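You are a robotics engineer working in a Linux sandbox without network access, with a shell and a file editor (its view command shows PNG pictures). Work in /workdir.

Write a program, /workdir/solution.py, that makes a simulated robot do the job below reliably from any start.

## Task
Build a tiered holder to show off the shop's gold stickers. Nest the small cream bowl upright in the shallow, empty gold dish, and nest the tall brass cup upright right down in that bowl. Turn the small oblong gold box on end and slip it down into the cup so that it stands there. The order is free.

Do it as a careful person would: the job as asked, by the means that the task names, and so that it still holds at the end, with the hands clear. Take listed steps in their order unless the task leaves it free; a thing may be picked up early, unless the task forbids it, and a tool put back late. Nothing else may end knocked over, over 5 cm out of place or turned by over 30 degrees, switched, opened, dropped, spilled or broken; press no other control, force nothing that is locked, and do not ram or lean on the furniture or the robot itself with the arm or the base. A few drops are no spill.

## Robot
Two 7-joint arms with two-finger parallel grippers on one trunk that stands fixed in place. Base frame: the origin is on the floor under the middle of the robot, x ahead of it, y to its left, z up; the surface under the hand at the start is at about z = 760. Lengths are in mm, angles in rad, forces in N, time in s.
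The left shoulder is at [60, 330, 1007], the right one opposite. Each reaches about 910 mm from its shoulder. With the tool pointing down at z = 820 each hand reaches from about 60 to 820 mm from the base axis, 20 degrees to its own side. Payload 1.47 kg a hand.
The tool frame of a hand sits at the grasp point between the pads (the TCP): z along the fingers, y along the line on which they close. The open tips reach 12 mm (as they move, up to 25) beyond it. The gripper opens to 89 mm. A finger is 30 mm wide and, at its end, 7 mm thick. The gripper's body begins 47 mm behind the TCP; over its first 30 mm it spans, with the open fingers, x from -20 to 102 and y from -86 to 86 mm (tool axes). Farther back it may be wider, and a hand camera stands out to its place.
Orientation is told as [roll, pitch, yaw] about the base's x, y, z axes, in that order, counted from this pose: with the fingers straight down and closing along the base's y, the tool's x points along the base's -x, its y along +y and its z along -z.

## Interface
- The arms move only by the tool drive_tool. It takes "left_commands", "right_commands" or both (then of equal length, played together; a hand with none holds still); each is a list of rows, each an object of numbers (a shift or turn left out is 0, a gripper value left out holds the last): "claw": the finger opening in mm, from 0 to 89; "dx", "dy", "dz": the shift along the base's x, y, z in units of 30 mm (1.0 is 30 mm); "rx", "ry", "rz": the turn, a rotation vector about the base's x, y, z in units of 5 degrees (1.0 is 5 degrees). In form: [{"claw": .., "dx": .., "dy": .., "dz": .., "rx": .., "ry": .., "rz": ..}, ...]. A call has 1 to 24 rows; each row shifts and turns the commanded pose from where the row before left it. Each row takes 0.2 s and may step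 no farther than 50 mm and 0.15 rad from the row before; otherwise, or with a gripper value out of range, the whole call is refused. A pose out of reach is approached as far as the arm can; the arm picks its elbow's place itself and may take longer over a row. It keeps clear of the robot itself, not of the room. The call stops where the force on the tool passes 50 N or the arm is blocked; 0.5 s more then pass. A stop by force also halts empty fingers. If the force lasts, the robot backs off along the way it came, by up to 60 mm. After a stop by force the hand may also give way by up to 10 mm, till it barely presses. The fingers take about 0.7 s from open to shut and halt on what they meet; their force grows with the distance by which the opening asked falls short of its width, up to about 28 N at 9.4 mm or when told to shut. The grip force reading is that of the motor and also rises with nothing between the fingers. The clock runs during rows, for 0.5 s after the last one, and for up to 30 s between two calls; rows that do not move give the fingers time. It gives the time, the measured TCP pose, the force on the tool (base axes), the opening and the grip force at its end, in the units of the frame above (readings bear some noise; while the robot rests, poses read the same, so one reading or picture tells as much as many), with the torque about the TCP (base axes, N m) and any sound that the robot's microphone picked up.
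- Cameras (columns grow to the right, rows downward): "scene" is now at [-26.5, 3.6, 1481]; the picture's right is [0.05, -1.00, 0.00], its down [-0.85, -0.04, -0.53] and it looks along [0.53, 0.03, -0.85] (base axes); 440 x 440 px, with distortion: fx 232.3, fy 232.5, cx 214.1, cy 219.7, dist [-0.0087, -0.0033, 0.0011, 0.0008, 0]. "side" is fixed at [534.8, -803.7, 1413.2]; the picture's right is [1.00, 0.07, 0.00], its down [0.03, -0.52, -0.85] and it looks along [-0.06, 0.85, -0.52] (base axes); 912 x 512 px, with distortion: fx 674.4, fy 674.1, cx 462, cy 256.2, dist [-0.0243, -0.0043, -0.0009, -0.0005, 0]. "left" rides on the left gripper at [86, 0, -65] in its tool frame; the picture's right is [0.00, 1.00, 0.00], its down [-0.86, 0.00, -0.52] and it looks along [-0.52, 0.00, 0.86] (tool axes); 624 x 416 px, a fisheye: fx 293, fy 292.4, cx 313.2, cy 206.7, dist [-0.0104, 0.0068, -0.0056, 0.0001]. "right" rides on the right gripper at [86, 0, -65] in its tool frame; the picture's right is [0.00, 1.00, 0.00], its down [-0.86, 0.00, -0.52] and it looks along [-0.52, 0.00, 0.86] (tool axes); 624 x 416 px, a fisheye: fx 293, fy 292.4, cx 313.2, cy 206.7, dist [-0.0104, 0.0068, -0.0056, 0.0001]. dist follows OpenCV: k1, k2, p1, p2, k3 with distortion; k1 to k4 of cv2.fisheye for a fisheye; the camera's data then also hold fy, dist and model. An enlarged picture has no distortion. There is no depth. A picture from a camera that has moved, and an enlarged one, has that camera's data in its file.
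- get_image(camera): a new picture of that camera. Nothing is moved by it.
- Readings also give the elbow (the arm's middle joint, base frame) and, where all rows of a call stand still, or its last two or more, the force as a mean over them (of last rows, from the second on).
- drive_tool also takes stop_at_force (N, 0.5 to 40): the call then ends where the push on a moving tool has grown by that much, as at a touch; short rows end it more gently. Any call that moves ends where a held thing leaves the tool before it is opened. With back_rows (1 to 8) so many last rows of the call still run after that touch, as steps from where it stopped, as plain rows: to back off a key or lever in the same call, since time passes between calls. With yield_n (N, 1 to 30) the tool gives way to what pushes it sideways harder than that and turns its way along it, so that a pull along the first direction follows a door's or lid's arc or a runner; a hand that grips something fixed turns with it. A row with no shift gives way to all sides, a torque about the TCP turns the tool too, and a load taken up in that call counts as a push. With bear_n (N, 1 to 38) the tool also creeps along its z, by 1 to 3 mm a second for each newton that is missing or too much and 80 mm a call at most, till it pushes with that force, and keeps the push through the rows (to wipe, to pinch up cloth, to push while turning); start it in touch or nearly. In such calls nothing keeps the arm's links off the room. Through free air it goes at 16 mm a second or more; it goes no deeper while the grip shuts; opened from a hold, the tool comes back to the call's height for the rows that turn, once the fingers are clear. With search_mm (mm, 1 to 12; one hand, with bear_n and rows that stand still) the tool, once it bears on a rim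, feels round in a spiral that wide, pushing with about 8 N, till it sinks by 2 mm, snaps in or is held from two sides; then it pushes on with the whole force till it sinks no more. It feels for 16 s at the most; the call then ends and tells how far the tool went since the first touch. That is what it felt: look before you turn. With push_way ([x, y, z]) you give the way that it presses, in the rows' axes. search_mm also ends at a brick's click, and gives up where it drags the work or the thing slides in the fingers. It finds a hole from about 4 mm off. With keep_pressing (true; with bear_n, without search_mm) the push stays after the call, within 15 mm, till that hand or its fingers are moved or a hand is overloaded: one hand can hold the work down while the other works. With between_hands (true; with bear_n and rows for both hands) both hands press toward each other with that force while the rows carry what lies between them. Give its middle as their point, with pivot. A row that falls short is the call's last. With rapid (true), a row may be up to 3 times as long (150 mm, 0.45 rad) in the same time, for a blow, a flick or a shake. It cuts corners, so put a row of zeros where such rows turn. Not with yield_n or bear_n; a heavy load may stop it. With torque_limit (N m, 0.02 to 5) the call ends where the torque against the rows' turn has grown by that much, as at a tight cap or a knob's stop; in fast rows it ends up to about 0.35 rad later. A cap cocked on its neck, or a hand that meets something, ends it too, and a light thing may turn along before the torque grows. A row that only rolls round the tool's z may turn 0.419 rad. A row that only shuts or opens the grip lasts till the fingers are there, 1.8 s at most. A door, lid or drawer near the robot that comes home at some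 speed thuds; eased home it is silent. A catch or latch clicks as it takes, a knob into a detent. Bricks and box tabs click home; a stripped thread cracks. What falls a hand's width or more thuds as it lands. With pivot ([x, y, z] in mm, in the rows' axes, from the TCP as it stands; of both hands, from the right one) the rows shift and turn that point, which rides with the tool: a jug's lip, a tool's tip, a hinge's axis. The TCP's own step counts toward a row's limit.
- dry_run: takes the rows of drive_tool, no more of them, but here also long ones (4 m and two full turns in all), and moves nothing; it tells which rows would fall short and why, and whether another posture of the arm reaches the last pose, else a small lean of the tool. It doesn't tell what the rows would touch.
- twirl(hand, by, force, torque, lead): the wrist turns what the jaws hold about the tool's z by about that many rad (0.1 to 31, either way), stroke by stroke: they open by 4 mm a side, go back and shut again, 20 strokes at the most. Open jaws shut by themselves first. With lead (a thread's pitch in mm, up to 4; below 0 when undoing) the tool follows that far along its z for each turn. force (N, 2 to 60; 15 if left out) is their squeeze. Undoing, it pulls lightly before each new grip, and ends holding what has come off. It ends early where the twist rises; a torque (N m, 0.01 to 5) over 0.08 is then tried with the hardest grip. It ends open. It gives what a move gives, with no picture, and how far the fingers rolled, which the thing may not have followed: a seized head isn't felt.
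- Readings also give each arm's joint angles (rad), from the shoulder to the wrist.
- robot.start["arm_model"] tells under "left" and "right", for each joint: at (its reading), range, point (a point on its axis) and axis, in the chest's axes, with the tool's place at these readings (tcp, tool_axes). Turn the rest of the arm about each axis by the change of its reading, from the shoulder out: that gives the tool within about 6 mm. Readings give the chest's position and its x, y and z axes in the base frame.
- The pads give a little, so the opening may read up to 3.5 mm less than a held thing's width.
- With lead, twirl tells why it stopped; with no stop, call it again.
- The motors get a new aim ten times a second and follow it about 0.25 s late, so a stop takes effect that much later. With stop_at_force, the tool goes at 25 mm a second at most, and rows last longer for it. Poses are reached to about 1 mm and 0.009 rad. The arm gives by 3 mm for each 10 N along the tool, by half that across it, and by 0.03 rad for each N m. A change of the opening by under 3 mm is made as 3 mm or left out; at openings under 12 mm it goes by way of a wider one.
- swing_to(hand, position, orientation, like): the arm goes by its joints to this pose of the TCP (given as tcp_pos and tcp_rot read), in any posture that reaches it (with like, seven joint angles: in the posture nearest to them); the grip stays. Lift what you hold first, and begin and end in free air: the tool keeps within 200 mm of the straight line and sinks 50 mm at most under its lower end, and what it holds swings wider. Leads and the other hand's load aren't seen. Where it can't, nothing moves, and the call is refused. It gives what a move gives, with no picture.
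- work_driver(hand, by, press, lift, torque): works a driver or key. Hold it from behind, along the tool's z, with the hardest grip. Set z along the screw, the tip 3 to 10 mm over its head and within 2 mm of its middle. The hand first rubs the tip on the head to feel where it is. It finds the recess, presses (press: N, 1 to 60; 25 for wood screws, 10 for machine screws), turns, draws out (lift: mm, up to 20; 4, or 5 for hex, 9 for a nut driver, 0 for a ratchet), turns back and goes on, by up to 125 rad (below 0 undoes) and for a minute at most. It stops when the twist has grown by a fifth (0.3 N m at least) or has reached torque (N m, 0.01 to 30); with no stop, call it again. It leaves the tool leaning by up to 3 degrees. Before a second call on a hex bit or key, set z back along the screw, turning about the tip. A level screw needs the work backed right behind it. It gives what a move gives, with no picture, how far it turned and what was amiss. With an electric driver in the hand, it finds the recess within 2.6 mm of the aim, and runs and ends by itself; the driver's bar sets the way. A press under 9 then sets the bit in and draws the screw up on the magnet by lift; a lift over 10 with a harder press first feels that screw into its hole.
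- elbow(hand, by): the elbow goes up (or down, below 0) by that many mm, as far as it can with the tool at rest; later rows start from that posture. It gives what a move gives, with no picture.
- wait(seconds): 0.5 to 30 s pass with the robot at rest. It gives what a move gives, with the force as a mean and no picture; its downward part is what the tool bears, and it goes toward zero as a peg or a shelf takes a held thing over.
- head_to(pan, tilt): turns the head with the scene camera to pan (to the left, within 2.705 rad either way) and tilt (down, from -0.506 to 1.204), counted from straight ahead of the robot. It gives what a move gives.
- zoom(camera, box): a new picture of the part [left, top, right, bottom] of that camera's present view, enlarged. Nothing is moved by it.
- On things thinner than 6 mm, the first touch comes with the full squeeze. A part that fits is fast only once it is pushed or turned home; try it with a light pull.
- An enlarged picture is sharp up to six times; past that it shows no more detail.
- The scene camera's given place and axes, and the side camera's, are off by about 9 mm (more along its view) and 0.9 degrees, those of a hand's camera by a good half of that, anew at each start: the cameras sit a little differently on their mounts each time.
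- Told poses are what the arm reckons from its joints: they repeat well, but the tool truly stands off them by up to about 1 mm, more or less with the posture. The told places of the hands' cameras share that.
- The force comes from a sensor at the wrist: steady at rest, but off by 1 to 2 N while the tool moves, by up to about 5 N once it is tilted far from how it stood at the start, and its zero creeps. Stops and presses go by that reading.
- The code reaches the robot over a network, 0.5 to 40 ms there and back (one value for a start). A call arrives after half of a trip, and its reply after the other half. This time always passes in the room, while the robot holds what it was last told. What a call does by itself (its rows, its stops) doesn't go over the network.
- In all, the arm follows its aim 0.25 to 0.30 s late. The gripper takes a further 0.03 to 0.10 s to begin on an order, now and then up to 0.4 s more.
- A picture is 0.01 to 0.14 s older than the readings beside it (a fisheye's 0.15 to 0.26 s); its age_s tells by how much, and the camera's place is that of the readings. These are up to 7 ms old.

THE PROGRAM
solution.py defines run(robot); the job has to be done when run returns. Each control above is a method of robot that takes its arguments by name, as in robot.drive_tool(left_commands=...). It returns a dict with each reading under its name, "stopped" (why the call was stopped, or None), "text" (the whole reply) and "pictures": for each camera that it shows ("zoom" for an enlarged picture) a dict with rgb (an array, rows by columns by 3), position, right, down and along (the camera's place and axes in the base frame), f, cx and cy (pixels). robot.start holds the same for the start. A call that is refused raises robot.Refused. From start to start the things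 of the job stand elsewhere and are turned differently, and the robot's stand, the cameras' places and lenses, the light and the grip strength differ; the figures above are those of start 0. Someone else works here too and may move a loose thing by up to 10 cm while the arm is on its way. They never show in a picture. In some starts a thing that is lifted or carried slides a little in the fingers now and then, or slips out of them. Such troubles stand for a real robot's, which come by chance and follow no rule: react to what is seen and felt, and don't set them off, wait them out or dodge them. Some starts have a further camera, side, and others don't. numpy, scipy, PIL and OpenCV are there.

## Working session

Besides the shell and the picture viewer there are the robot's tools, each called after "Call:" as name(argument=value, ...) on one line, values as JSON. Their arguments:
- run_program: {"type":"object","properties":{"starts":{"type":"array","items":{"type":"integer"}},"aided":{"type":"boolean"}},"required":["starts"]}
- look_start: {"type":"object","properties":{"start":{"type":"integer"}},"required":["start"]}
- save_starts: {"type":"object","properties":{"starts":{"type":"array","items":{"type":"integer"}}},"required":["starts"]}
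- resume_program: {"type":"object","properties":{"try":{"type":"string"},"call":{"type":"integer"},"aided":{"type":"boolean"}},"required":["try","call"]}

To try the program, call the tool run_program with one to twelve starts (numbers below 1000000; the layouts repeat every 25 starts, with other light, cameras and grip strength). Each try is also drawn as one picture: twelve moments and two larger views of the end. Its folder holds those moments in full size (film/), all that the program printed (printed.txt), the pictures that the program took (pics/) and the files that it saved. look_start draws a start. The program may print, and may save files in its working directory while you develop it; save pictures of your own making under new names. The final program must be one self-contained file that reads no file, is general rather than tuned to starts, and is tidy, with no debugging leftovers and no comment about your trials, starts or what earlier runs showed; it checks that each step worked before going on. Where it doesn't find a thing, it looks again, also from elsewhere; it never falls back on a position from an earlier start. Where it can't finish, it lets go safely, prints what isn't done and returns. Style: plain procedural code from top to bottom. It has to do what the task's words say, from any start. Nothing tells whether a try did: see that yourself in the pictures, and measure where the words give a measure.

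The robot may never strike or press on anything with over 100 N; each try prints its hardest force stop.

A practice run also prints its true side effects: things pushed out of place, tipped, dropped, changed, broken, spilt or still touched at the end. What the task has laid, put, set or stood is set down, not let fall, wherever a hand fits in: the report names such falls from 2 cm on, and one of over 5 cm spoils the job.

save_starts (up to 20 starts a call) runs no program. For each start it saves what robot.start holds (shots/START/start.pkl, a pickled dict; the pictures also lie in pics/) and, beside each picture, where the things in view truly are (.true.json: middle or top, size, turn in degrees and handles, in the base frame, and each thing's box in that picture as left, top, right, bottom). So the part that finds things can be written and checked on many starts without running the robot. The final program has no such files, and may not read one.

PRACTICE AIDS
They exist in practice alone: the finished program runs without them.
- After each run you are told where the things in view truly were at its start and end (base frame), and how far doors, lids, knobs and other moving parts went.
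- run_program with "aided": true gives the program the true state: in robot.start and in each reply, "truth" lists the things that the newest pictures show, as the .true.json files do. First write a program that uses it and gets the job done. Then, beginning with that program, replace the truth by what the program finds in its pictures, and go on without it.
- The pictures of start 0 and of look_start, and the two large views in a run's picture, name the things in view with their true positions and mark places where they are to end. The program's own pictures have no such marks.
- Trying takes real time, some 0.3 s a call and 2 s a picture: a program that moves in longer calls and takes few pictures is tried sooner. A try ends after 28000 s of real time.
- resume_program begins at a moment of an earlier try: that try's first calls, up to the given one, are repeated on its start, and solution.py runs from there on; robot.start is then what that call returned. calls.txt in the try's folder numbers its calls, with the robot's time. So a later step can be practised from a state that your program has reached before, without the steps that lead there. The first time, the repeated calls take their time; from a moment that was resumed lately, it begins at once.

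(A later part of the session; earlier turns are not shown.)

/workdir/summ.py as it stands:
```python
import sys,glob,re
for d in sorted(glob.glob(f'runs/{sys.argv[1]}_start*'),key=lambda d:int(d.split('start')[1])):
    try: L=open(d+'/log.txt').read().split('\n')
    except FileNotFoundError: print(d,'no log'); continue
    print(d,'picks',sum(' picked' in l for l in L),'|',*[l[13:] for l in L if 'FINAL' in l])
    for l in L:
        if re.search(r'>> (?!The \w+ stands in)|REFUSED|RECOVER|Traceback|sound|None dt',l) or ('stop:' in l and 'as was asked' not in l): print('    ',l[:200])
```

Call:
run_program(starts=[220,222,223,225,226,227,228,229,230,231,232,233], aided=true)

```text
start 220: the program ran to its end; ended at 327 s after 216 calls; force stops 0; side effects: none; picture: runs/016_start220/film.png
truly, at the start (base frame, mm): small bowl middle [307.0, -281.0, 784.0], turned -146.0 degrees; coin dish top [336.0, -70.0, 762.0], turned -136.0 degrees; brass cup middle [294.0, 182.0, 810.0], turned 3.0 degrees; bead bowl top [307.0, -281.0, 765.0], turned -146.0 degrees; gold sticker box middle [817.0, -17.0, 775.0], turned -92.0 degrees; brass cup top [294.0, 182.0, 764.0], turned 3.0 degrees; wooden rubber stamp middle [490.0, -200.0, 799.0], turned -90.0 degrees; sticker pack middle [496.0, 145.0, 817.0], turned -90.0 degrees; sticker pack middle [524.0, 150.0, 819.0], turned -90.0 degrees; ink pad middle [540.0, -330.0, 768.0], turned -90.0 degrees; sticker pack middle [538.0, 155.0, 821.0], turned -90.0 degrees; sticker pack middle [552.0, 163.0, 817.0], turned -90.0 degrees; coin dish middle [336.0, -70.0, 769.0], turned -136.0 degrees; sticker pack middle [566.0, 148.0, 817.0], turned -90.0 degrees; sticker pack middle [582.0, 132.0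, 825.0], turned -90.0 degrees; sticker pack middle [595.0, 145.0, 819.0], turned -90.0 degrees
truly, at the end (base frame, mm): small bowl middle [338.0, -69.0, 788.0], turned -148.0 degrees; coin dish top [336.0, -70.0, 762.0], turned -136.0 degrees; brass cup middle [337.0, -69.0, 831.0], turned 8.0 degrees; bead bowl top [338.0, -69.0, 769.0], turned -148.0 degrees; gold sticker box middle [337.0, -68.0, 835.0], turned -147.0 degrees; brass cup top [338.0, -70.0, 785.0], turned 8.0 degrees; wrapping cloth middle [339.0, -681.0, 760.0], its own corners [[183.0, -522.0, 761.0], [181.0, -825.0, 761.0], [485.0, -833.0, 761.0], [487.0, -531.0, 761.0]], 100% lying open; polishing block middle [400.0, 750.0, 786.0], turned -90.0 degrees; eraser middle [485.0, 675.0, 766.0], turned -20.0 degrees; gift box middle [265.0, 835.0, 808.0], turned -87.0 degrees; backing card middle [540.0, -460.0, 761.0], turned -92.0 degrees; postal scale tare button middle [529.0, -755.0, 779.0], slid to -0.0 (shut 0.0, open 2.0); ink pad middle [540.0, -330.0, 768.0], turned -90.0 degrees; beeswax polish tin middle [400.0, 845.0, 773.0], turned -90.0 degrees
truly, parts that move: wrapping drawer slides from 0 (shut) to 300 (open) mm: 0 at the start, 0 to 0 on the way, 0 at the end; postal scale tare button slides from 0 (shut) to 2 (open) mm: -0 at the start, -0 to -0 on the way, -0 at the end; tape drawer slides from 0 (shut) to 300 (open) mm: 0 at the start, 0 to 0 on the way, 0 at the end
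While working on the box: stopped in row 5 (left hand): the held thing left the tool; the commanded pose is now the measured one
The bowl stands in the dish.
The cup stands in the bowl.
The box stands in the cup.

start 222: the program ran to its end; ended at 310 s after 215 calls; force stops 0; side effects: none; picture: runs/016_start222/film.png
truly, at the start (base frame, mm): small bowl middle [357.0, -142.0, 784.0], turned 85.0 degrees; coin dish top [347.0, 58.0, 762.0], turned -135.0 degrees; brass cup middle [351.0, 229.0, 810.0], turned 131.0 degrees; bead bowl top [357.0, -142.0, 765.0], turned 85.0 degrees; gold sticker box middle [817.0, 83.0, 775.0], turned -92.0 degrees; brass cup top [351.0, 229.0, 764.0], turned 131.0 degrees; wooden rubber stamp middle [490.0, -100.0, 799.0], turned -90.0 degrees; sticker pack middle [496.0, 245.0, 817.0], turned -90.0 degrees; ink pad middle [540.0, -230.0, 768.0], turned -90.0 degrees; sticker pack middle [524.0, 250.0, 819.0], turned -90.0 degrees; sticker pack middle [538.0, 255.0, 821.0], turned -90.0 degrees; sticker pack middle [552.0, 263.0, 817.0], turned -90.0 degrees; sticker pack middle [566.0, 248.0, 817.0], turned -90.0 degrees; sticker pack middle [582.0, 232.0, 825.0], turned -90.0 degrees; sticker pack middle [595.0, 245.0, 819.0], turned -90.0 degrees; sticker pack middle [609.0, 234.0, 822.0], turned -90.0 degrees
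truly, at the end (base frame, mm): small bowl middle [348.0, 59.0, 788.0], turned 44.0 degrees; coin dish top [347.0, 58.0, 762.0], turned -135.0 degrees; brass cup middle [348.0, 59.0, 831.0], turned 130.0 degrees; bead bowl top [348.0, 59.0, 769.0], turned 44.0 degrees; gold sticker box middle [344.0, 60.0, 835.0], turned -153.0 degrees; brass cup top [349.0, 59.0, 785.0], turned 130.0 degrees; wrapping cloth middle [339.0, -581.0, 760.0], its own corners [[183.0, -422.0, 761.0], [181.0, -725.0, 761.0], [485.0, -733.0, 761.0], [487.0, -431.0, 761.0]], 100% lying open; postal scale tare button middle [529.0, -655.0, 779.0], slid to -0.0 (shut 0.0, open 2.0); eraser middle [485.0, 775.0, 766.0], turned -20.0 degrees; polishing block middle [400.0, 850.0, 786.0], turned -90.0 degrees; backing card middle [540.0, -360.0, 761.0], turned -92.0 degrees; sticker pack middle [496.0, 245.0, 817.0], turned -90.0 degrees; box lid middle [265.0, 935.0, 857.0], turned -87.0 degrees; postal scale middle [615.0, -600.0, 769.0], turned -90.0 degrees
truly, parts that move: stamp frame slides from 0 (shut) to 14 (open) mm: -0 at the start, -0 to -0 on the way, -0 at the end; wrapping drawer slides from 0 (shut) to 300 (open) mm: 0 at the start, 0 to 0 on the way, 0 at the end; postal scale tare button slides from 0 (shut) to 2 (open) mm: -0 at the start, -0 to -0 on the way, -0 at the end; tape drawer slides from 0 (shut) to 300 (open) mm: 0 at the start, 0 to 0 on the way, 0 at the end
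While working on the bowl: the fingers missed the bowl
The bowl stands in the dish.
The cup stands in the bowl.
The box stands in the cup.

start 223: the program ran to its end; ended at 310 s after 194 calls; force stops 0; side effects: none; picture: runs/016_start223/film.png
truly, at the start (base frame, mm): small bowl middle [320.0, -101.0, 784.0], turned -110.0 degrees; coin dish top [372.0, 169.0, 762.0], turned -96.0 degrees; brass cup middle [270.0, 343.0, 810.0], turned -71.0 degrees; bead bowl top [320.0, -101.0, 765.0], turned -110.0 degrees; gold sticker box middle [817.0, 83.0, 775.0], turned -92.0 degrees; brass cup top [270.0, 343.0, 764.0], turned -71.0 degrees; sticker pack middle [538.0, 255.0, 821.0], turned -90.0 degrees; sticker pack middle [524.0, 250.0, 819.0], turned -90.0 degrees; sticker pack middle [496.0, 245.0, 817.0], turned -90.0 degrees; sticker pack middle [552.0, 263.0, 817.0], turned -90.0 degrees; sticker pack middle [566.0, 248.0, 817.0], turned -90.0 degrees; sticker pack middle [582.0, 232.0, 825.0], turned -90.0 degrees; sticker pack middle [595.0, 245.0, 819.0], turned -90.0 degrees; sticker pack middle [609.0, 234.0, 822.0], turned -90.0 degrees; clear tray middle [552.0, 248.0, 785.0], turned -90.0 degrees; wooden rubber stamp middle [490.0, -100.0, 799.0], turned -90.0 degrees
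truly, at the end (base frame, mm): small bowl middle [372.0, 173.0, 788.0], turned -151.0 degrees; coin dish top [372.0, 171.0, 762.0], turned -96.0 degrees; brass cup middle [372.0, 173.0, 831.0], turned -70.0 degrees; bead bowl top [372.0, 173.0, 769.0], turned -151.0 degrees; gold sticker box middle [372.0, 176.0, 835.0], turned -32.0 degrees; brass cup top [372.0, 172.0, 785.0], turned -70.0 degrees; wrapping cloth middle [339.0, -581.0, 760.0], its own corners [[183.0, -422.0, 761.0], [181.0, -725.0, 761.0], [485.0, -733.0, 761.0], [487.0, -431.0, 761.0]], 100% lying open; postal scale tare button middle [529.0, -655.0, 779.0], slid to -0.0 (shut 0.0, open 2.0); eraser middle [485.0, 775.0, 766.0], turned -20.0 degrees; polishing block middle [400.0, 850.0, 786.0], turned -90.0 degrees; backing card middle [540.0, -360.0, 761.0], turned -92.0 degrees; sticker pack middle [496.0, 245.0, 817.0], turned -90.0 degrees; box lid middle [265.0, 935.0, 857.0], turned -87.0 degrees; postal scale middle [615.0, -600.0, 769.0], turned -90.0 degrees
truly, parts that move: stamp frame slides from 0 (shut) to 14 (open) mm: -0 at the start, -0 to -0 on the way, -0 at the end; wrapping drawer slides from 0 (shut) to 300 (open) mm: 0 at the start, 0 to 0 on the way, 0 at the end; postal scale tare button slides from 0 (shut) to 2 (open) mm: -0 at the start, -0 to -0 on the way, -0 at the end; tape drawer slides from 0 (shut) to 300 (open) mm: 0 at the start, 0 to 0 on the way, 0 at the end
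The bowl stands in the dish.
The cup stands in the bowl.
The box stands in the cup.

start 225: the program ran to its end; ended at 286 s after 190 calls; force stops 0; side effects: none; picture: runs/016_start225/film.png
truly, at the start (base frame, mm): small bowl middle [226.0, -188.0, 784.0], turned -86.0 degrees; coin dish top [379.0, 45.0, 762.0], turned 32.0 degrees; brass cup middle [283.0, 260.0, 810.0], turned -125.0 degrees; bead bowl top [226.0, -188.0, 765.0], turned -86.0 degrees; gold sticker box middle [817.0, -17.0, 775.0], turned -92.0 degrees; brass cup top [283.0, 260.0, 764.0], turned -125.0 degrees; sticker pack middle [496.0, 145.0, 817.0], turned -90.0 degrees; sticker pack middle [524.0, 150.0, 819.0], turned -90.0 degrees; sticker pack middle [538.0, 155.0, 821.0], turned -90.0 degrees; sticker pack middle [552.0, 163.0, 817.0], turned -90.0 degrees; sticker pack middle [566.0, 148.0, 817.0], turned -90.0 degrees; sticker pack middle [582.0, 132.0, 825.0], turned -90.0 degrees; wooden rubber stamp middle [490.0, -200.0, 799.0], turned -90.0 degrees; sticker pack middle [595.0, 145.0, 819.0], turned -90.0 degrees; clear tray middle [552.0, 148.0, 785.0], turned -90.0 degrees; sticker pack middle [609.0, 134.0, 822.0], turned -90.0 degrees
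truly, at the end (base frame, mm): small bowl middle [379.0, 46.0, 788.0], turned -67.0 degrees; coin dish top [379.0, 45.0, 762.0], turned 32.0 degrees; brass cup middle [378.0, 46.0, 831.0], turned -126.0 degrees; bead bowl top [379.0, 46.0, 769.0], turned -67.0 degrees; gold sticker box middle [378.0, 47.0, 835.0], turned -72.0 degrees; brass cup top [379.0, 46.0, 785.0], turned -126.0 degrees; wrapping cloth middle [339.0, -681.0, 760.0], its own corners [[183.0, -522.0, 761.0], [181.0, -825.0, 761.0], [485.0, -833.0, 761.0], [487.0, -531.0, 761.0]], 100% lying open; box lid middle [265.0, 835.0, 857.0], turned -87.0 degrees; polishing block middle [400.0, 750.0, 786.0], turned -90.0 degrees; eraser middle [485.0, 675.0, 766.0], turned -20.0 degrees; gift box middle [265.0, 835.0, 808.0], turned -87.0 degrees; backing card middle [540.0, -460.0, 761.0], turned -92.0 degrees; polish tin lid middle [400.0, 845.0, 783.0], turned -90.0 degrees; postal scale tare button middle [529.0, -755.0, 779.0], slid to -0.0 (shut 0.0, open 2.0); ink pad middle [540.0, -330.0, 768.0], turned -90.0 degrees; beeswax polish tin middle [400.0, 845.0, 773.0], turned -90.0 degrees
truly, parts that move: wrapping drawer slides from 0 (shut) to 300 (open) mm: 0 at the start, 0 to 0 on the way, 0 at the end; postal scale tare button slides from 0 (shut) to 2 (open) mm: -0 at the start, -0 to -0 on the way, -0 at the end; tape drawer slides from 0 (shut) to 300 (open) mm: 0 at the start, 0 to 0 on the way, 0 at the end; bow notebook cover turns from 0 (shut) to 180 (open) degrees: -0 at the start, -0 to -0 on the way, -0 at the end
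The bowl stands in the dish.
The cup stands in the bowl.
The box stands in the cup.

start 226: the program ran to its end; ended at 286 s after 190 calls; force stops 0; side effects: none; picture: runs/016_start226/film.png
truly, at the start (base frame, mm): small bowl middle [233.0, -161.0, 784.0], turned -96.0 degrees; coin dish top [356.0, 44.0, 762.0], turned 150.0 degrees; brass cup middle [323.0, 244.0, 810.0], turned 85.0 degrees; bead bowl top [233.0, -161.0, 765.0], turned -96.0 degrees; gold sticker box middle [817.0, -17.0, 775.0], turned -92.0 degrees; brass cup top [323.0, 244.0, 764.0], turned 85.0 degrees; wooden rubber stamp middle [490.0, -200.0, 799.0], turned -90.0 degrees; kraft card middle [500.0, -70.0, 760.0], turned -93.0 degrees; sticker pack middle [496.0, 145.0, 817.0], turned -90.0 degrees; sticker pack middle [524.0, 150.0, 819.0], turned -90.0 degrees; ink pad middle [540.0, -330.0, 768.0], turned -90.0 degrees; sticker pack middle [538.0, 155.0, 821.0], turned -90.0 degrees; coin dish middle [356.0, 44.0, 769.0], turned 150.0 degrees; sticker pack middle [552.0, 163.0, 817.0], turned -90.0 degrees; greeting card box middle [699.0, -148.0, 793.0], turned -90.0 degrees; sticker pack middle [566.0, 148.0, 817.0], turned -90.0 degrees
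truly, at the end (base frame, mm): small bowl middle [357.0, 44.0, 788.0], turned -94.0 degrees; coin dish top [356.0, 44.0, 762.0], turned 150.0 degrees; brass cup middle [357.0, 44.0, 831.0], turned 87.0 degrees; bead bowl top [357.0, 44.0, 769.0], turned -94.0 degrees; gold sticker box middle [357.0, 44.0, 835.0], turned -72.0 degrees; brass cup top [358.0, 44.0, 785.0], turned 87.0 degrees; wrapping cloth middle [339.0, -681.0, 760.0], its own corners [[183.0, -522.0, 761.0], [181.0, -825.0, 761.0], [485.0, -833.0, 761.0], [487.0, -531.0, 761.0]], 100% lying open; box lid middle [265.0, 835.0, 857.0], turned -87.0 degrees; polishing block middle [400.0, 750.0, 786.0], turned -90.0 degrees; eraser middle [485.0, 675.0, 766.0], turned -20.0 degrees; gift box middle [265.0, 835.0, 808.0], turned -87.0 degrees; backing card middle [540.0, -460.0, 761.0], turned -92.0 degrees; polish tin lid middle [400.0, 845.0, 783.0], turned -90.0 degrees; postal scale tare button middle [529.0, -755.0, 779.0], slid to -0.0 (shut 0.0, open 2.0); ink pad middle [540.0, -330.0, 768.0], turned -90.0 degrees; beeswax polish tin middle [400.0, 845.0, 773.0], turned -90.0 degrees
truly, parts that move: wrapping drawer slides from 0 (shut) to 300 (open) mm: 0 at the start, 0 to 0 on the way, 0 at the end; postal scale tare button slides from 0 (shut) to 2 (open) mm: -0 at the start, -0 to -0 on the way, -0 at the end; tape drawer slides from 0 (shut) to 300 (open) mm: 0 at the start, 0 to 0 on the way, 0 at the end
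The bowl stands in the dish.
The cup stands in the bowl.
The box stands in the cup.

start 227: the program ran to its end; ended at 277 s after 190 calls; force stops 0; side effects: none; picture: runs/016_start227/film.png
truly, at the start (base frame, mm): small bowl middle [346.0, -238.0, 784.0], turned -174.0 degrees; coin dish top [367.0, -19.0, 762.0], turned 43.0 degrees; brass cup middle [398.0, 196.0, 810.0], turned -119.0 degrees; bead bowl top [346.0, -238.0, 765.0], turned -174.0 degrees; gold sticker box middle [817.0, 33.0, 775.0], turned -92.0 degrees; brass cup top [398.0, 196.0, 764.0], turned -119.0 degrees; sticker pack middle [496.0, 195.0, 817.0], turned -90.0 degrees; sticker pack middle [524.0, 200.0, 819.0], turned -90.0 degrees; sticker pack middle [538.0, 205.0, 821.0], turned -90.0 degrees; sticker pack middle [552.0, 213.0, 817.0], turned -90.0 degrees; sticker pack middle [582.0, 182.0, 825.0], turned -90.0 degrees; sticker pack middle [566.0, 198.0, 817.0], turned -90.0 degrees; coin dish middle [367.0, -19.0, 769.0], turned 43.0 degrees; sticker pack middle [595.0, 195.0, 819.0], turned -90.0 degrees; sticker pack middle [609.0, 184.0, 822.0], turned -90.0 degrees; clear tray middle [552.0, 198.0, 785.0], turned -90.0 degrees
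truly, at the end (base frame, mm): small bowl middle [366.0, -17.0, 788.0], turned -174.0 degrees; coin dish top [367.0, -19.0, 762.0], turned 43.0 degrees; brass cup middle [366.0, -17.0, 831.0], turned -116.0 degrees; bead bowl top [366.0, -17.0, 769.0], turned -174.0 degrees; gold sticker box middle [366.0, -15.0, 835.0], turned -32.0 degrees; brass cup top [367.0, -17.0, 785.0], turned -116.0 degrees; wrapping cloth middle [339.0, -631.0, 760.0], its own corners [[183.0, -472.0, 761.0], [181.0, -775.0, 761.0], [485.0, -783.0, 761.0], [487.0, -481.0, 761.0]], 100% lying open; polishing block middle [400.0, 800.0, 786.0], turned -90.0 degrees; box lid middle [265.0, 885.0, 857.0], turned -87.0 degrees; eraser middle [485.0, 725.0, 766.0], turned -20.0 degrees; postal scale tare button middle [529.0, -705.0, 779.0], slid to -0.0 (shut 0.0, open 2.0); backing card middle [540.0, -410.0, 761.0], turned -92.0 degrees; gift box middle [265.0, 885.0, 808.0], turned -87.0 degrees; card drawer middle [380.0, 683.0, 659.0], slid to 0.0 (shut 0.0, open 300.0)
truly, parts that move: stamp frame slides from 0 (shut) to 14 (open) mm: -0 at the start, -0 to -0 on the way, -0 at the end; wrapping drawer slides from 0 (shut) to 300 (open) mm: 0 at the start, 0 to 0 on the way, 0 at the end; postal scale tare button slides from 0 (shut) to 2 (open) mm: -0 at the start, -0 to -0 on the way, -0 at the end; tape drawer slides from 0 (shut) to 300 (open) mm: 0 at the start, 0 to 0 on the way, 0 at the end; card drawer slides from 0 (shut) to 300 (open) mm: 0 at the start, 0 to 0 on the way, 0 at the end
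The bowl stands in the dish.
The cup stands in the bowl.
The box stands in the cup.

start 228: the program ran to its end; ended at 276 s after 190 calls; force stops 0; side effects: none; picture: runs/016_start228/film.png
truly, at the start (base frame, mm): small bowl middle [290.0, -234.0, 784.0], turned -164.0 degrees; coin dish top [356.0, -3.0, 762.0], turned 154.0 degrees; brass cup middle [322.0, 244.0, 810.0], turned -34.0 degrees; bead bowl top [290.0, -234.0, 765.0], turned -164.0 degrees; gold sticker box middle [817.0, 33.0, 775.0], turned -92.0 degrees; brass cup top [322.0, 244.0, 764.0], turned -34.0 degrees; sticker pack middle [496.0, 195.0, 817.0], turned -90.0 degrees; sticker pack middle [524.0, 200.0, 819.0], turned -90.0 degrees; sticker pack middle [538.0, 205.0, 821.0], turned -90.0 degrees; wooden rubber stamp middle [490.0, -150.0, 799.0], turned -90.0 degrees; sticker pack middle [552.0, 213.0, 817.0], turned -90.0 degrees; sticker pack middle [566.0, 198.0, 817.0], turned -90.0 degrees; coin dish middle [356.0, -3.0, 769.0], turned 154.0 degrees; sticker pack middle [582.0, 182.0, 825.0], turned -90.0 degrees; sticker pack middle [595.0, 195.0, 819.0], turned -90.0 degrees; clear tray middle [552.0, 198.0, 785.0], turned -90.0 degrees
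truly, at the end (base frame, mm): small bowl middle [355.0, 1.0, 788.0], turned -164.0 degrees; coin dish top [356.0, -3.0, 762.0], turned 154.0 degrees; brass cup middle [355.0, 1.0, 831.0], turned -36.0 degrees; bead bowl top [355.0, 1.0, 769.0], turned -164.0 degrees; gold sticker box middle [353.0, 3.0, 835.0], turned -32.0 degrees; brass cup top [356.0, 0.0, 785.0], turned -36.0 degrees; wrapping cloth middle [339.0, -631.0, 760.0], its own corners [[183.0, -472.0, 761.0], [181.0, -775.0, 761.0], [485.0, -783.0, 761.0], [487.0, -481.0, 761.0]], 100% lying open; polishing block middle [400.0, 800.0, 786.0], turned -90.0 degrees; box lid middle [265.0, 885.0, 857.0], turned -87.0 degrees; eraser middle [485.0, 725.0, 766.0], turned -20.0 degrees; postal scale tare button middle [529.0, -705.0, 779.0], slid to -0.0 (shut 0.0, open 2.0); backing card middle [540.0, -410.0, 761.0], turned -92.0 degrees; gift box middle [265.0, 885.0, 808.0], turned -87.0 degrees; card drawer middle [380.0, 683.0, 659.0], slid to 0.0 (shut 0.0, open 300.0)
truly, parts that move: card drawer slides from 0 (shut) to 300 (open) mm: 0 at the start, 0 to 0 on the way, 0 at the end; stamp frame slides from 0 (shut) to 14 (open) mm: -0 at the start, -0 to -0 on the way, -0 at the end; wrapping drawer slides from 0 (shut) to 300 (open) mm: 0 at the start, 0 to 0 on the way, 0 at the end; postal scale tare button slides from 0 (shut) to 2 (open) mm: -0 at the start, -0 to -0 on the way, -0 at the end; tape drawer slides from 0 (shut) to 300 (open) mm: 0 at the start, 0 to 0 on the way, 0 at the end
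The bowl stands in the dish.
The cup stands in the bowl.
The box stands in the cup.

start 229: the program ran to its end; ended at 323 s after 215 calls; force stops 0; side effects: none; picture: runs/016_start229/film.png
truly, at the start (base frame, mm): small bowl middle [298.0, -125.0, 784.0], turned 119.0 degrees; coin dish top [242.0, 107.0, 762.0], turned -16.0 degrees; brass cup middle [409.0, 211.0, 810.0], turned 173.0 degrees; bead bowl top [298.0, -125.0, 765.0], turned 119.0 degrees; gold sticker box middle [817.0, 83.0, 775.0], turned -92.0 degrees; brass cup top [409.0, 211.0, 764.0], turned 173.0 degrees; sticker pack middle [496.0, 245.0, 817.0], turned -90.0 degrees; sticker pack middle [524.0, 250.0, 819.0], turned -90.0 degrees; sticker pack middle [538.0, 255.0, 821.0], turned -90.0 degrees; sticker pack middle [552.0, 263.0, 817.0], turned -90.0 degrees; sticker pack middle [566.0, 248.0, 817.0], turned -90.0 degrees; sticker pack middle [582.0, 232.0, 825.0], turned -90.0 degrees; sticker pack middle [595.0, 245.0, 819.0], turned -90.0 degrees; sticker pack middle [609.0, 234.0, 822.0], turned -90.0 degrees; clear tray middle [552.0, 248.0, 785.0], turned -90.0 degrees; coin dish middle [242.0, 107.0, 769.0], turned -16.0 degrees
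truly, at the end (base frame, mm): small bowl middle [240.0, 106.0, 788.0], turned 117.0 degrees; coin dish top [242.0, 107.0, 762.0], turned -16.0 degrees; brass cup middle [240.0, 107.0, 831.0], turned 166.0 degrees; bead bowl top [240.0, 106.0, 769.0], turned 117.0 degrees; gold sticker box middle [243.0, 111.0, 835.0], turned -171.0 degrees; brass cup top [239.0, 105.0, 785.0], turned 166.0 degrees; wrapping cloth middle [339.0, -581.0, 760.0], its own corners [[183.0, -422.0, 761.0], [181.0, -725.0, 761.0], [485.0, -733.0, 761.0], [487.0, -431.0, 761.0]], 100% lying open; postal scale tare button middle [529.0, -655.0, 779.0], slid to -0.0 (shut 0.0, open 2.0); eraser middle [485.0, 775.0, 766.0], turned -20.0 degrees; polishing block middle [400.0, 850.0, 786.0], turned -90.0 degrees; backing card middle [540.0, -360.0, 761.0], turned -92.0 degrees; sticker pack middle [496.0, 245.0, 817.0], turned -90.0 degrees; box lid middle [265.0, 935.0, 857.0], turned -87.0 degrees; postal scale middle [615.0, -600.0, 769.0], turned -90.0 degrees
truly, parts that move: stamp frame slides from 0 (shut) to 14 (open) mm: -0 at the start, -0 to -0 on the way, -0 at the end; wrapping drawer slides from 0 (shut) to 300 (open) mm: 0 at the start, 0 to 0 on the way, 0 at the end; postal scale tare button slides from 0 (shut) to 2 (open) mm: -0 at the start, -0 to -0 on the way, -0 at the end; tape drawer slides from 0 (shut) to 300 (open) mm: 0 at the start, 0 to 0 on the way, 0 at the end
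While working on the cup: the cup is no longer where it was
The bowl stands in the dish.
The cup stands in the bowl.
The box stands in the cup.

start 230: the program ran to its end; ended at 294 s after 190 calls; force stops 0; side effects: none; picture: runs/016_start230/film.png
truly, at the start (base frame, mm): small bowl middle [327.0, -181.0, 784.0], turned 76.0 degrees; coin dish top [380.0, -8.0, 762.0], turned -171.0 degrees; brass cup middle [416.0, 275.0, 810.0], turned -17.0 degrees; bead bowl top [327.0, -181.0, 765.0], turned 76.0 degrees; gold sticker box middle [817.0, 83.0, 775.0], turned -92.0 degrees; brass cup top [416.0, 275.0, 764.0], turned -17.0 degrees; wooden rubber stamp middle [490.0, -100.0, 799.0], turned -90.0 degrees; sticker pack middle [496.0, 245.0, 817.0], turned -90.0 degrees; sticker pack middle [524.0, 250.0, 819.0], turned -90.0 degrees; coin dish middle [380.0, -8.0, 769.0], turned -171.0 degrees; sticker pack middle [538.0, 255.0, 821.0], turned -90.0 degrees; sticker pack middle [552.0, 263.0, 817.0], turned -90.0 degrees; sticker pack middle [582.0, 232.0, 825.0], turned -90.0 degrees; sticker pack middle [566.0, 248.0, 817.0], turned -90.0 degrees; ink pad middle [540.0, -230.0, 768.0], turned -90.0 degrees; sticker pack middle [595.0, 245.0, 819.0], turned -90.0 degrees
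truly, at the end (base frame, mm): small bowl middle [379.0, -7.0, 788.0], turned 94.0 degrees; coin dish top [380.0, -8.0, 762.0], turned -171.0 degrees; brass cup middle [379.0, -7.0, 831.0], turned -14.0 degrees; bead bowl top [379.0, -7.0, 769.0], turned 94.0 degrees; gold sticker box middle [379.0, -7.0, 835.0], turned 148.0 degrees; brass cup top [379.0, -7.0, 785.0], turned -14.0 degrees; wrapping cloth middle [339.0, -581.0, 760.0], its own corners [[183.0, -422.0, 761.0], [181.0, -725.0, 761.0], [485.0, -733.0, 761.0], [487.0, -431.0, 761.0]], 100% lying open; postal scale tare button middle [529.0, -655.0, 779.0], slid to -0.0 (shut 0.0, open 2.0); eraser middle [485.0, 775.0, 766.0], turned -20.0 degrees; polishing block middle [400.0, 850.0, 786.0], turned -90.0 degrees; backing card middle [540.0, -360.0, 761.0], turned -92.0 degrees; sticker pack middle [496.0, 245.0, 817.0], turned -90.0 degrees; box lid middle [265.0, 935.0, 857.0], turned -87.0 degrees; postal scale middle [615.0, -600.0, 769.0], turned -90.0 degrees
truly, parts that move: stamp frame slides from 0 (shut) to 14 (open) mm: -0 at the start, -0 to -0 on the way, -0 at the end; wrapping drawer slides from 0 (shut) to 300 (open) mm: 0 at the start, 0 to 0 on the way, 0 at the end; postal scale tare button slides from 0 (shut) to 2 (open) mm: -0 at the start, -0 to -0 on the way, -0 at the end; tape drawer slides from 0 (shut) to 300 (open) mm: 0 at the start, 0 to 0 on the way, 0 at the end
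The bowl stands in the dish.
The cup stands in the bowl.
The box stands in the cup.

start 231: the program ran to its end; ended at 321 s after 216 calls; force stops 0; side effects: none; picture: runs/016_start231/film.png
truly, at the start (base frame, mm): small bowl middle [307.0, -253.0, 784.0], turned 72.0 degrees; coin dish top [339.0, 16.0, 762.0], turned -6.0 degrees; brass cup middle [266.0, 180.0, 810.0], turned 75.0 degrees; bead bowl top [307.0, -253.0, 765.0], turned 72.0 degrees; gold sticker box middle [817.0, 33.0, 775.0], turned -92.0 degrees; brass cup top [266.0, 180.0, 764.0], turned 75.0 degrees; wooden rubber stamp middle [490.0, -150.0, 799.0], turned -90.0 degrees; sticker pack middle [496.0, 195.0, 817.0], turned -90.0 degrees; ink pad middle [540.0, -280.0, 768.0], turned -90.0 degrees; sticker pack middle [524.0, 200.0, 819.0], turned -90.0 degrees; sticker pack middle [538.0, 205.0, 821.0], turned -90.0 degrees; sticker pack middle [552.0, 213.0, 817.0], turned -90.0 degrees; coin dish middle [339.0, 16.0, 769.0], turned -6.0 degrees; sticker pack middle [566.0, 198.0, 817.0], turned -90.0 degrees; sticker pack middle [582.0, 182.0, 825.0], turned -90.0 degrees; sticker pack middle [595.0, 195.0, 819.0], turned -90.0 degrees
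truly, at the end (base frame, mm): small bowl middle [341.0, 15.0, 788.0], turned 43.0 degrees; coin dish top [339.0, 16.0, 762.0], turned -6.0 degrees; brass cup middle [341.0, 15.0, 831.0], turned 74.0 degrees; bead bowl top [341.0, 15.0, 769.0], turned 43.0 degrees; gold sticker box middle [339.0, 16.0, 835.0], turned -152.0 degrees; brass cup top [342.0, 15.0, 785.0], turned 74.0 degrees; wrapping cloth middle [339.0, -631.0, 760.0], its own corners [[183.0, -472.0, 761.0], [181.0, -775.0, 761.0], [485.0, -783.0, 761.0], [487.0, -481.0, 761.0]], 100% lying open; polishing block middle [400.0, 800.0, 786.0], turned -90.0 degrees; eraser middle [485.0, 725.0, 766.0], turned -20.0 degrees; postal scale tare button middle [529.0, -705.0, 779.0], slid to -0.0 (shut 0.0, open 2.0); backing card middle [540.0, -410.0, 761.0], turned -92.0 degrees; gift box middle [265.0, 885.0, 808.0], turned -87.0 degrees; card drawer middle [380.0, 683.0, 659.0], slid to 0.0 (shut 0.0, open 300.0)
truly, parts that move: stamp frame slides from 0 (shut) to 14 (open) mm: -0 at the start, -0 to -0 on the way, -0 at the end; wrapping drawer slides from 0 (shut) to 300 (open) mm: 0 at the start, 0 to 0 on the way, 0 at the end; card drawer slides from 0 (shut) to 300 (open) mm: 0 at the start, 0 to 0 on the way, 0 at the end; postal scale tare button slides from 0 (shut) to 2 (open) mm: -0 at the start, -0 to -0 on the way, -0 at the end; tape drawer slides from 0 (shut) to 300 (open) mm: 0 at the start, 0 to 0 on the way, 0 at the end
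While working on the bowl: the fingers missed the bowl
The bowl stands in the dish.
The cup stands in the bowl.
The box stands in the cup.

start 232: the program ran to its end; ended at 283 s after 193 calls; force stops 0; side effects: none; picture: runs/016_start232/film.png
truly, at the start (base frame, mm): small bowl middle [338.0, -186.0, 784.0], turned 175.0 degrees; coin dish top [334.0, 10.0, 762.0], turned 5.0 degrees; brass cup middle [245.0, 211.0, 810.0], turned 85.0 degrees; bead bowl top [338.0, -186.0, 765.0], turned 175.0 degrees; gold sticker box middle [817.0, 33.0, 775.0], turned -92.0 degrees; brass cup top [245.0, 211.0, 764.0], turned 85.0 degrees; sticker pack middle [496.0, 195.0, 817.0], turned -90.0 degrees; sticker pack middle [524.0, 200.0, 819.0], turned -90.0 degrees; sticker pack middle [538.0, 205.0, 821.0], turned -90.0 degrees; sticker pack middle [552.0, 213.0, 817.0], turned -90.0 degrees; sticker pack middle [566.0, 198.0, 817.0], turned -90.0 degrees; sticker pack middle [582.0, 182.0, 825.0], turned -90.0 degrees; sticker pack middle [595.0, 195.0, 819.0], turned -90.0 degrees; sticker pack middle [609.0, 184.0, 822.0], turned -90.0 degrees; clear tray middle [552.0, 198.0, 785.0], turned -90.0 degrees; wooden rubber stamp middle [490.0, -150.0, 799.0], turned -90.0 degrees
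truly, at the end (base frame, mm): small bowl middle [335.0, 10.0, 788.0], turned 137.0 degrees; coin dish top [334.0, 10.0, 762.0], turned 5.0 degrees; brass cup middle [335.0, 10.0, 831.0], turned 85.0 degrees; bead bowl top [335.0, 10.0, 769.0], turned 137.0 degrees; gold sticker box middle [334.0, 10.0, 835.0], turned -12.0 degrees; brass cup top [335.0, 10.0, 785.0], turned 85.0 degrees; wrapping cloth middle [339.0, -631.0, 760.0], its own corners [[183.0, -472.0, 761.0], [181.0, -775.0, 761.0], [485.0, -783.0, 761.0], [487.0, -481.0, 761.0]], 100% lying open; polishing block middle [400.0, 800.0, 786.0], turned -90.0 degrees; box lid middle [265.0, 885.0, 857.0], turned -87.0 degrees; eraser middle [485.0, 725.0, 766.0], turned -20.0 degrees; postal scale tare button middle [529.0, -705.0, 779.0], slid to -0.0 (shut 0.0, open 2.0); backing card middle [540.0, -410.0, 761.0], turned -92.0 degrees; gift box middle [265.0, 885.0, 808.0], turned -87.0 degrees; card drawer middle [380.0, 683.0, 659.0], slid to 0.0 (shut 0.0, open 300.0)
truly, parts that move: card drawer slides from 0 (shut) to 300 (open) mm: 0 at the start, 0 to 0 on the way, 0 at the end; stamp frame slides from 0 (shut) to 14 (open) mm: -0 at the start, -0 to -0 on the way, -0 at the end; wrapping drawer slides from 0 (shut) to 300 (open) mm: 0 at the start, 0 to 0 on the way, 0 at the end; postal scale tare button slides from 0 (shut) to 2 (open) mm: -0 at the start, -0 to -0 on the way, -0 at the end; tape drawer slides from 0 (shut) to 300 (open) mm: 0 at the start, 0 to 0 on the way, 0 at the end
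The bowl stands in the dish.
The cup stands in the bowl.
The box stands in the cup.

start 233: the program ran to its end; ended at 380 s after 256 calls; force stops 0; side effects: none; picture: runs/016_start233/film.png
truly, at the start (base frame, mm): small bowl middle [235.0, -218.0, 784.0], turned -79.0 degrees; coin dish top [338.0, -1.0, 762.0], turned -45.0 degrees; brass cup middle [401.0, 221.0, 810.0], turned -145.0 degrees; bead bowl top [235.0, -218.0, 765.0], turned -79.0 degrees; gold sticker box middle [817.0, 33.0, 775.0], turned -92.0 degrees; brass cup top [401.0, 221.0, 764.0], turned -145.0 degrees; wooden rubber stamp middle [490.0, -150.0, 799.0], turned -90.0 degrees; sticker pack middle [496.0, 195.0, 817.0], turned -90.0 degrees; ink pad middle [540.0, -280.0, 768.0], turned -90.0 degrees; sticker pack middle [524.0, 200.0, 819.0], turned -90.0 degrees; sticker pack middle [538.0, 205.0, 821.0], turned -90.0 degrees; sticker pack middle [552.0, 213.0, 817.0], turned -90.0 degrees; kraft card middle [500.0, -20.0, 760.0], turned -93.0 degrees; sticker pack middle [566.0, 198.0, 817.0], turned -90.0 degrees; sticker pack middle [582.0, 182.0, 825.0], turned -90.0 degrees; coin dish middle [338.0, -1.0, 769.0], turned -45.0 degrees
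truly, at the end (base frame, mm): small bowl middle [340.0, -2.0, 788.0], turned -119.0 degrees; coin dish top [338.0, -1.0, 762.0], turned -45.0 degrees; brass cup middle [340.0, -1.0, 831.0], turned -139.0 degrees; bead bowl top [340.0, -2.0, 769.0], turned -119.0 degrees; gold sticker box middle [340.0, 2.0, 835.0], turned -31.0 degrees; brass cup top [340.0, -2.0, 785.0], turned -139.0 degrees; wrapping cloth middle [339.0, -631.0, 760.0], its own corners [[183.0, -472.0, 761.0], [181.0, -775.0, 761.0], [485.0, -783.0, 761.0], [487.0, -481.0, 761.0]], 100% lying open; polishing block middle [400.0, 800.0, 786.0], turned -90.0 degrees; box lid middle [265.0, 885.0, 857.0], turned -87.0 degrees; eraser middle [485.0, 725.0, 766.0], turned -20.0 degrees; postal scale tare button middle [529.0, -705.0, 779.0], slid to -0.0 (shut 0.0, open 2.0); backing card middle [540.0, -410.0, 761.0], turned -92.0 degrees; gift box middle [265.0, 885.0, 808.0], turned -87.0 degrees
truly, parts that move: stamp frame slides from 0 (shut) to 14 (open) mm: -0 at the start, -0 to -0 on the way, -0 at the end; wrapping drawer slides from 0 (shut) to 300 (open) mm: 0 at the start, 0 to 0 on the way, 0 at the end; postal scale tare button slides from 0 (shut) to 2 (open) mm: -0 at the start, -0 to -0 on the way, -0 at the end; tape drawer slides from 0 (shut) to 300 (open) mm: 0 at the start, 0 to 0 on the way, 0 at the end
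While working on the bowl: the bowl is no longer where it was
While working on the box: stopped in row 11 (left hand): the held thing left the tool; the commanded pose is now the measured one
While working on the box: stopped in row 3 (left hand): the held thing left the tool; the commanded pose is now the measured one
The bowl stands in the dish.
The cup stands in the bowl.
The box stands in the cup.
```

```bash
cd /workdir && ls && cat build.sh && python summ.py 016 | head -150
```

```text
base.py
build.sh
cal.pkl
cam.py
dv.py
e1.py
e2.py
e3.py
ev.py
keep.py
kin.py
lib.py
mont.py
o.txt
pics
runs
shots
slid_view.pkl
solution.py
src
start0
summ.py
t1.py
t10.py
t11.py
t12.py
t13.py
t14.py
t15.py
t16.py
t17.py
t18.py
t19.py
t2.py
t20.py
t21.py
t22.py
t23.py
t24.py
t25.py
t3.py
t4.py
t5.py
t6.py
t7.py
t8.py
t9.py
truth.py
v
vis.py
#!/bin/bash
cd /workdir
cat src/a_vis.py src/b_find.py src/c_arm.py src/d_job.py > lib.py
if [ "$1" = final ]; then cp lib.py solution.py; else cat lib.py src/z_debug.py > solution.py; fi
python -c "import lib" && wc -l lib.py
runs/016_start220 picks 5 | {'dish': ([336.0, -70.0, 769.0], 0), 'bowl': ([338.0, -69.0, 788.0], 0), 'cup': ([337.0, -69.0, 831.0], 1), 'box': ([337.0, -68.0, 835.0], 89)}
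      218.4   stop: stopped in row 5 (left hand): the held thing left the tool; the commanded pose is now the 
      219.8 >> While working on the box: stopped in row 5 (left hand): the held thing left the tool; the commanded pose is now the measured one
      219.8 RECOVER left [332.2 112.9 843.8] [188.4  14.   -0.2] w 0.0 q [ 0.9 -0.3 -0.1  2.8 -0.5  0.5  1.3]
runs/016_start222 picks 4 | {'dish': ([347.0, 58.0, 769.0], 0), 'bowl': ([348.0, 59.0, 788.0], 0), 'cup': ([348.0, 59.0, 831.0], 2), 'box': ([344.0, 60.0, 835.0], 89)}
      106.2 >> While working on the bowl: the fingers missed the bowl
      106.2 RECOVER right [383.6 -95.2 815.2] [329.5   0.1 -12. ] w 30.0 q [ 0.7  0.2 -0.   2.3 -0.1  0.9 -1.9]
runs/016_start223 picks 4 | {'dish': ([372.0, 171.0, 769.0], 0), 'bowl': ([372.0, 173.0, 788.0], 0), 'cup': ([372.0, 173.0, 831.0], 1), 'box': ([372.0, 176.0, 835.0], 90)}
runs/016_start225 picks 4 | {'dish': ([379.0, 45.0, 769.0], 0), 'bowl': ([379.0, 46.0, 788.0], 0), 'cup': ([378.0, 46.0, 831.0], 1), 'box': ([378.0, 47.0, 835.0], 89)}
runs/016_start226 picks 4 | {'dish': ([356.0, 44.0, 769.0], 0), 'bowl': ([357.0, 44.0, 788.0], 0), 'cup': ([357.0, 44.0, 831.0], 1), 'box': ([357.0, 44.0, 835.0], 89)}
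runs/016_start227 picks 4 | {'dish': ([367.0, -19.0, 769.0], 0), 'bowl': ([366.0, -17.0, 788.0], 0), 'cup': ([366.0, -17.0, 831.0], 1), 'box': ([366.0, -15.0, 835.0], 90)}
runs/016_start228 picks 4 | {'dish': ([356.0, -3.0, 769.0], 0), 'bowl': ([355.0, 1.0, 788.0], 0), 'cup': ([355.0, 1.0, 831.0], 2), 'box': ([353.0, 3.0, 835.0], 90)}
runs/016_start229 picks 4 | {'dish': ([242.0, 107.0, 769.0], 0), 'bowl': ([240.0, 106.0, 788.0], 0), 'cup': ([240.0, 107.0, 831.0], 2), 'box': ([243.0, 111.0, 835.0], 88)}
      148.5 >> While working on the cup: the cup is no longer where it was
      148.5 RECOVER left [400.3 171.7 916.2] [169.9   0.    0. ] w 29.7 q [ 0.4 -0.3  0.   2.5  0.   0.9  0.3]
runs/016_start230 picks 4 | {'dish': ([380.0, -8.0, 769.0], 0), 'bowl': ([379.0, -7.0, 788.0], 0), 'cup': ([379.0, -7.0, 831.0], 0), 'box': ([379.0, -7.0, 835.0], 90)}
runs/016_start231 picks 4 | {'dish': ([339.0, 16.0, 769.0], 0), 'bowl': ([341.0, 15.0, 788.0], 0), 'cup': ([341.0, 15.0, 831.0], 1), 'box': ([339.0, 16.0, 835.0], 89)}
      107.7 >> While working on the bowl: the fingers missed the bowl
      107.7 RECOVER right [ 358.2 -235.6  815.1] [289.9   0.3 -12.2] w 29.6 q [ 0.3 -0.1 -0.   2.6 -0.   0.8 -1.6]
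runs/016_start232 picks 4 | {'dish': ([334.0, 10.0, 769.0], 0), 'bowl': ([335.0, 10.0, 788.0], 0), 'cup': ([335.0, 10.0, 831.0], 1), 'box': ([334.0, 10.0, 835.0], 90)}
runs/016_start233 picks 6 | {'dish': ([338.0, -1.0, 769.0], 0), 'bowl': ([340.0, -2.0, 788.0], 0), 'cup': ([340.0, -1.0, 831.0], 2), 'box': ([340.0, 2.0, 835.0], 91)}
      105.5 >> While working on the bowl: the bowl is no longer where it was
      105.5 RECOVER right [ 281.3 -178.6  873.1] [309.9  -0.1 -12.1] w 29.6 q [ 0.6 -0.4  0.   2.7 -0.   1.1 -1.6]
      235.1   stop: stopped in row 11 (left hand): the held thing left the tool; the commanded pose is now the
      241.9 >> While working on the box: stopped in row 11 (left hand): the held thing left the tool; the commanded pose is now the measured one
      241.9 RECOVER left [340.4 199.5 844.3] [218.1  -6.9   0.1] w 17.3 q [ 0.5 -0.3 -0.1  2.7  0.1  0.8  1. ]
      273.4   stop: stopped in row 3 (left hand): the held thing left the tool; the commanded pose is now the 
      274.8 >> While working on the box: stopped in row 3 (left hand): the held thing left the tool; the commanded pose is now the measured one
      274.8 RECOVER left [340.  199.1 844.1] [ 38.4 -37.8   0. ] w 26.5 q [ 0.7 -0.3  0.   2.9 -1.   0.8 -0.9]
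```

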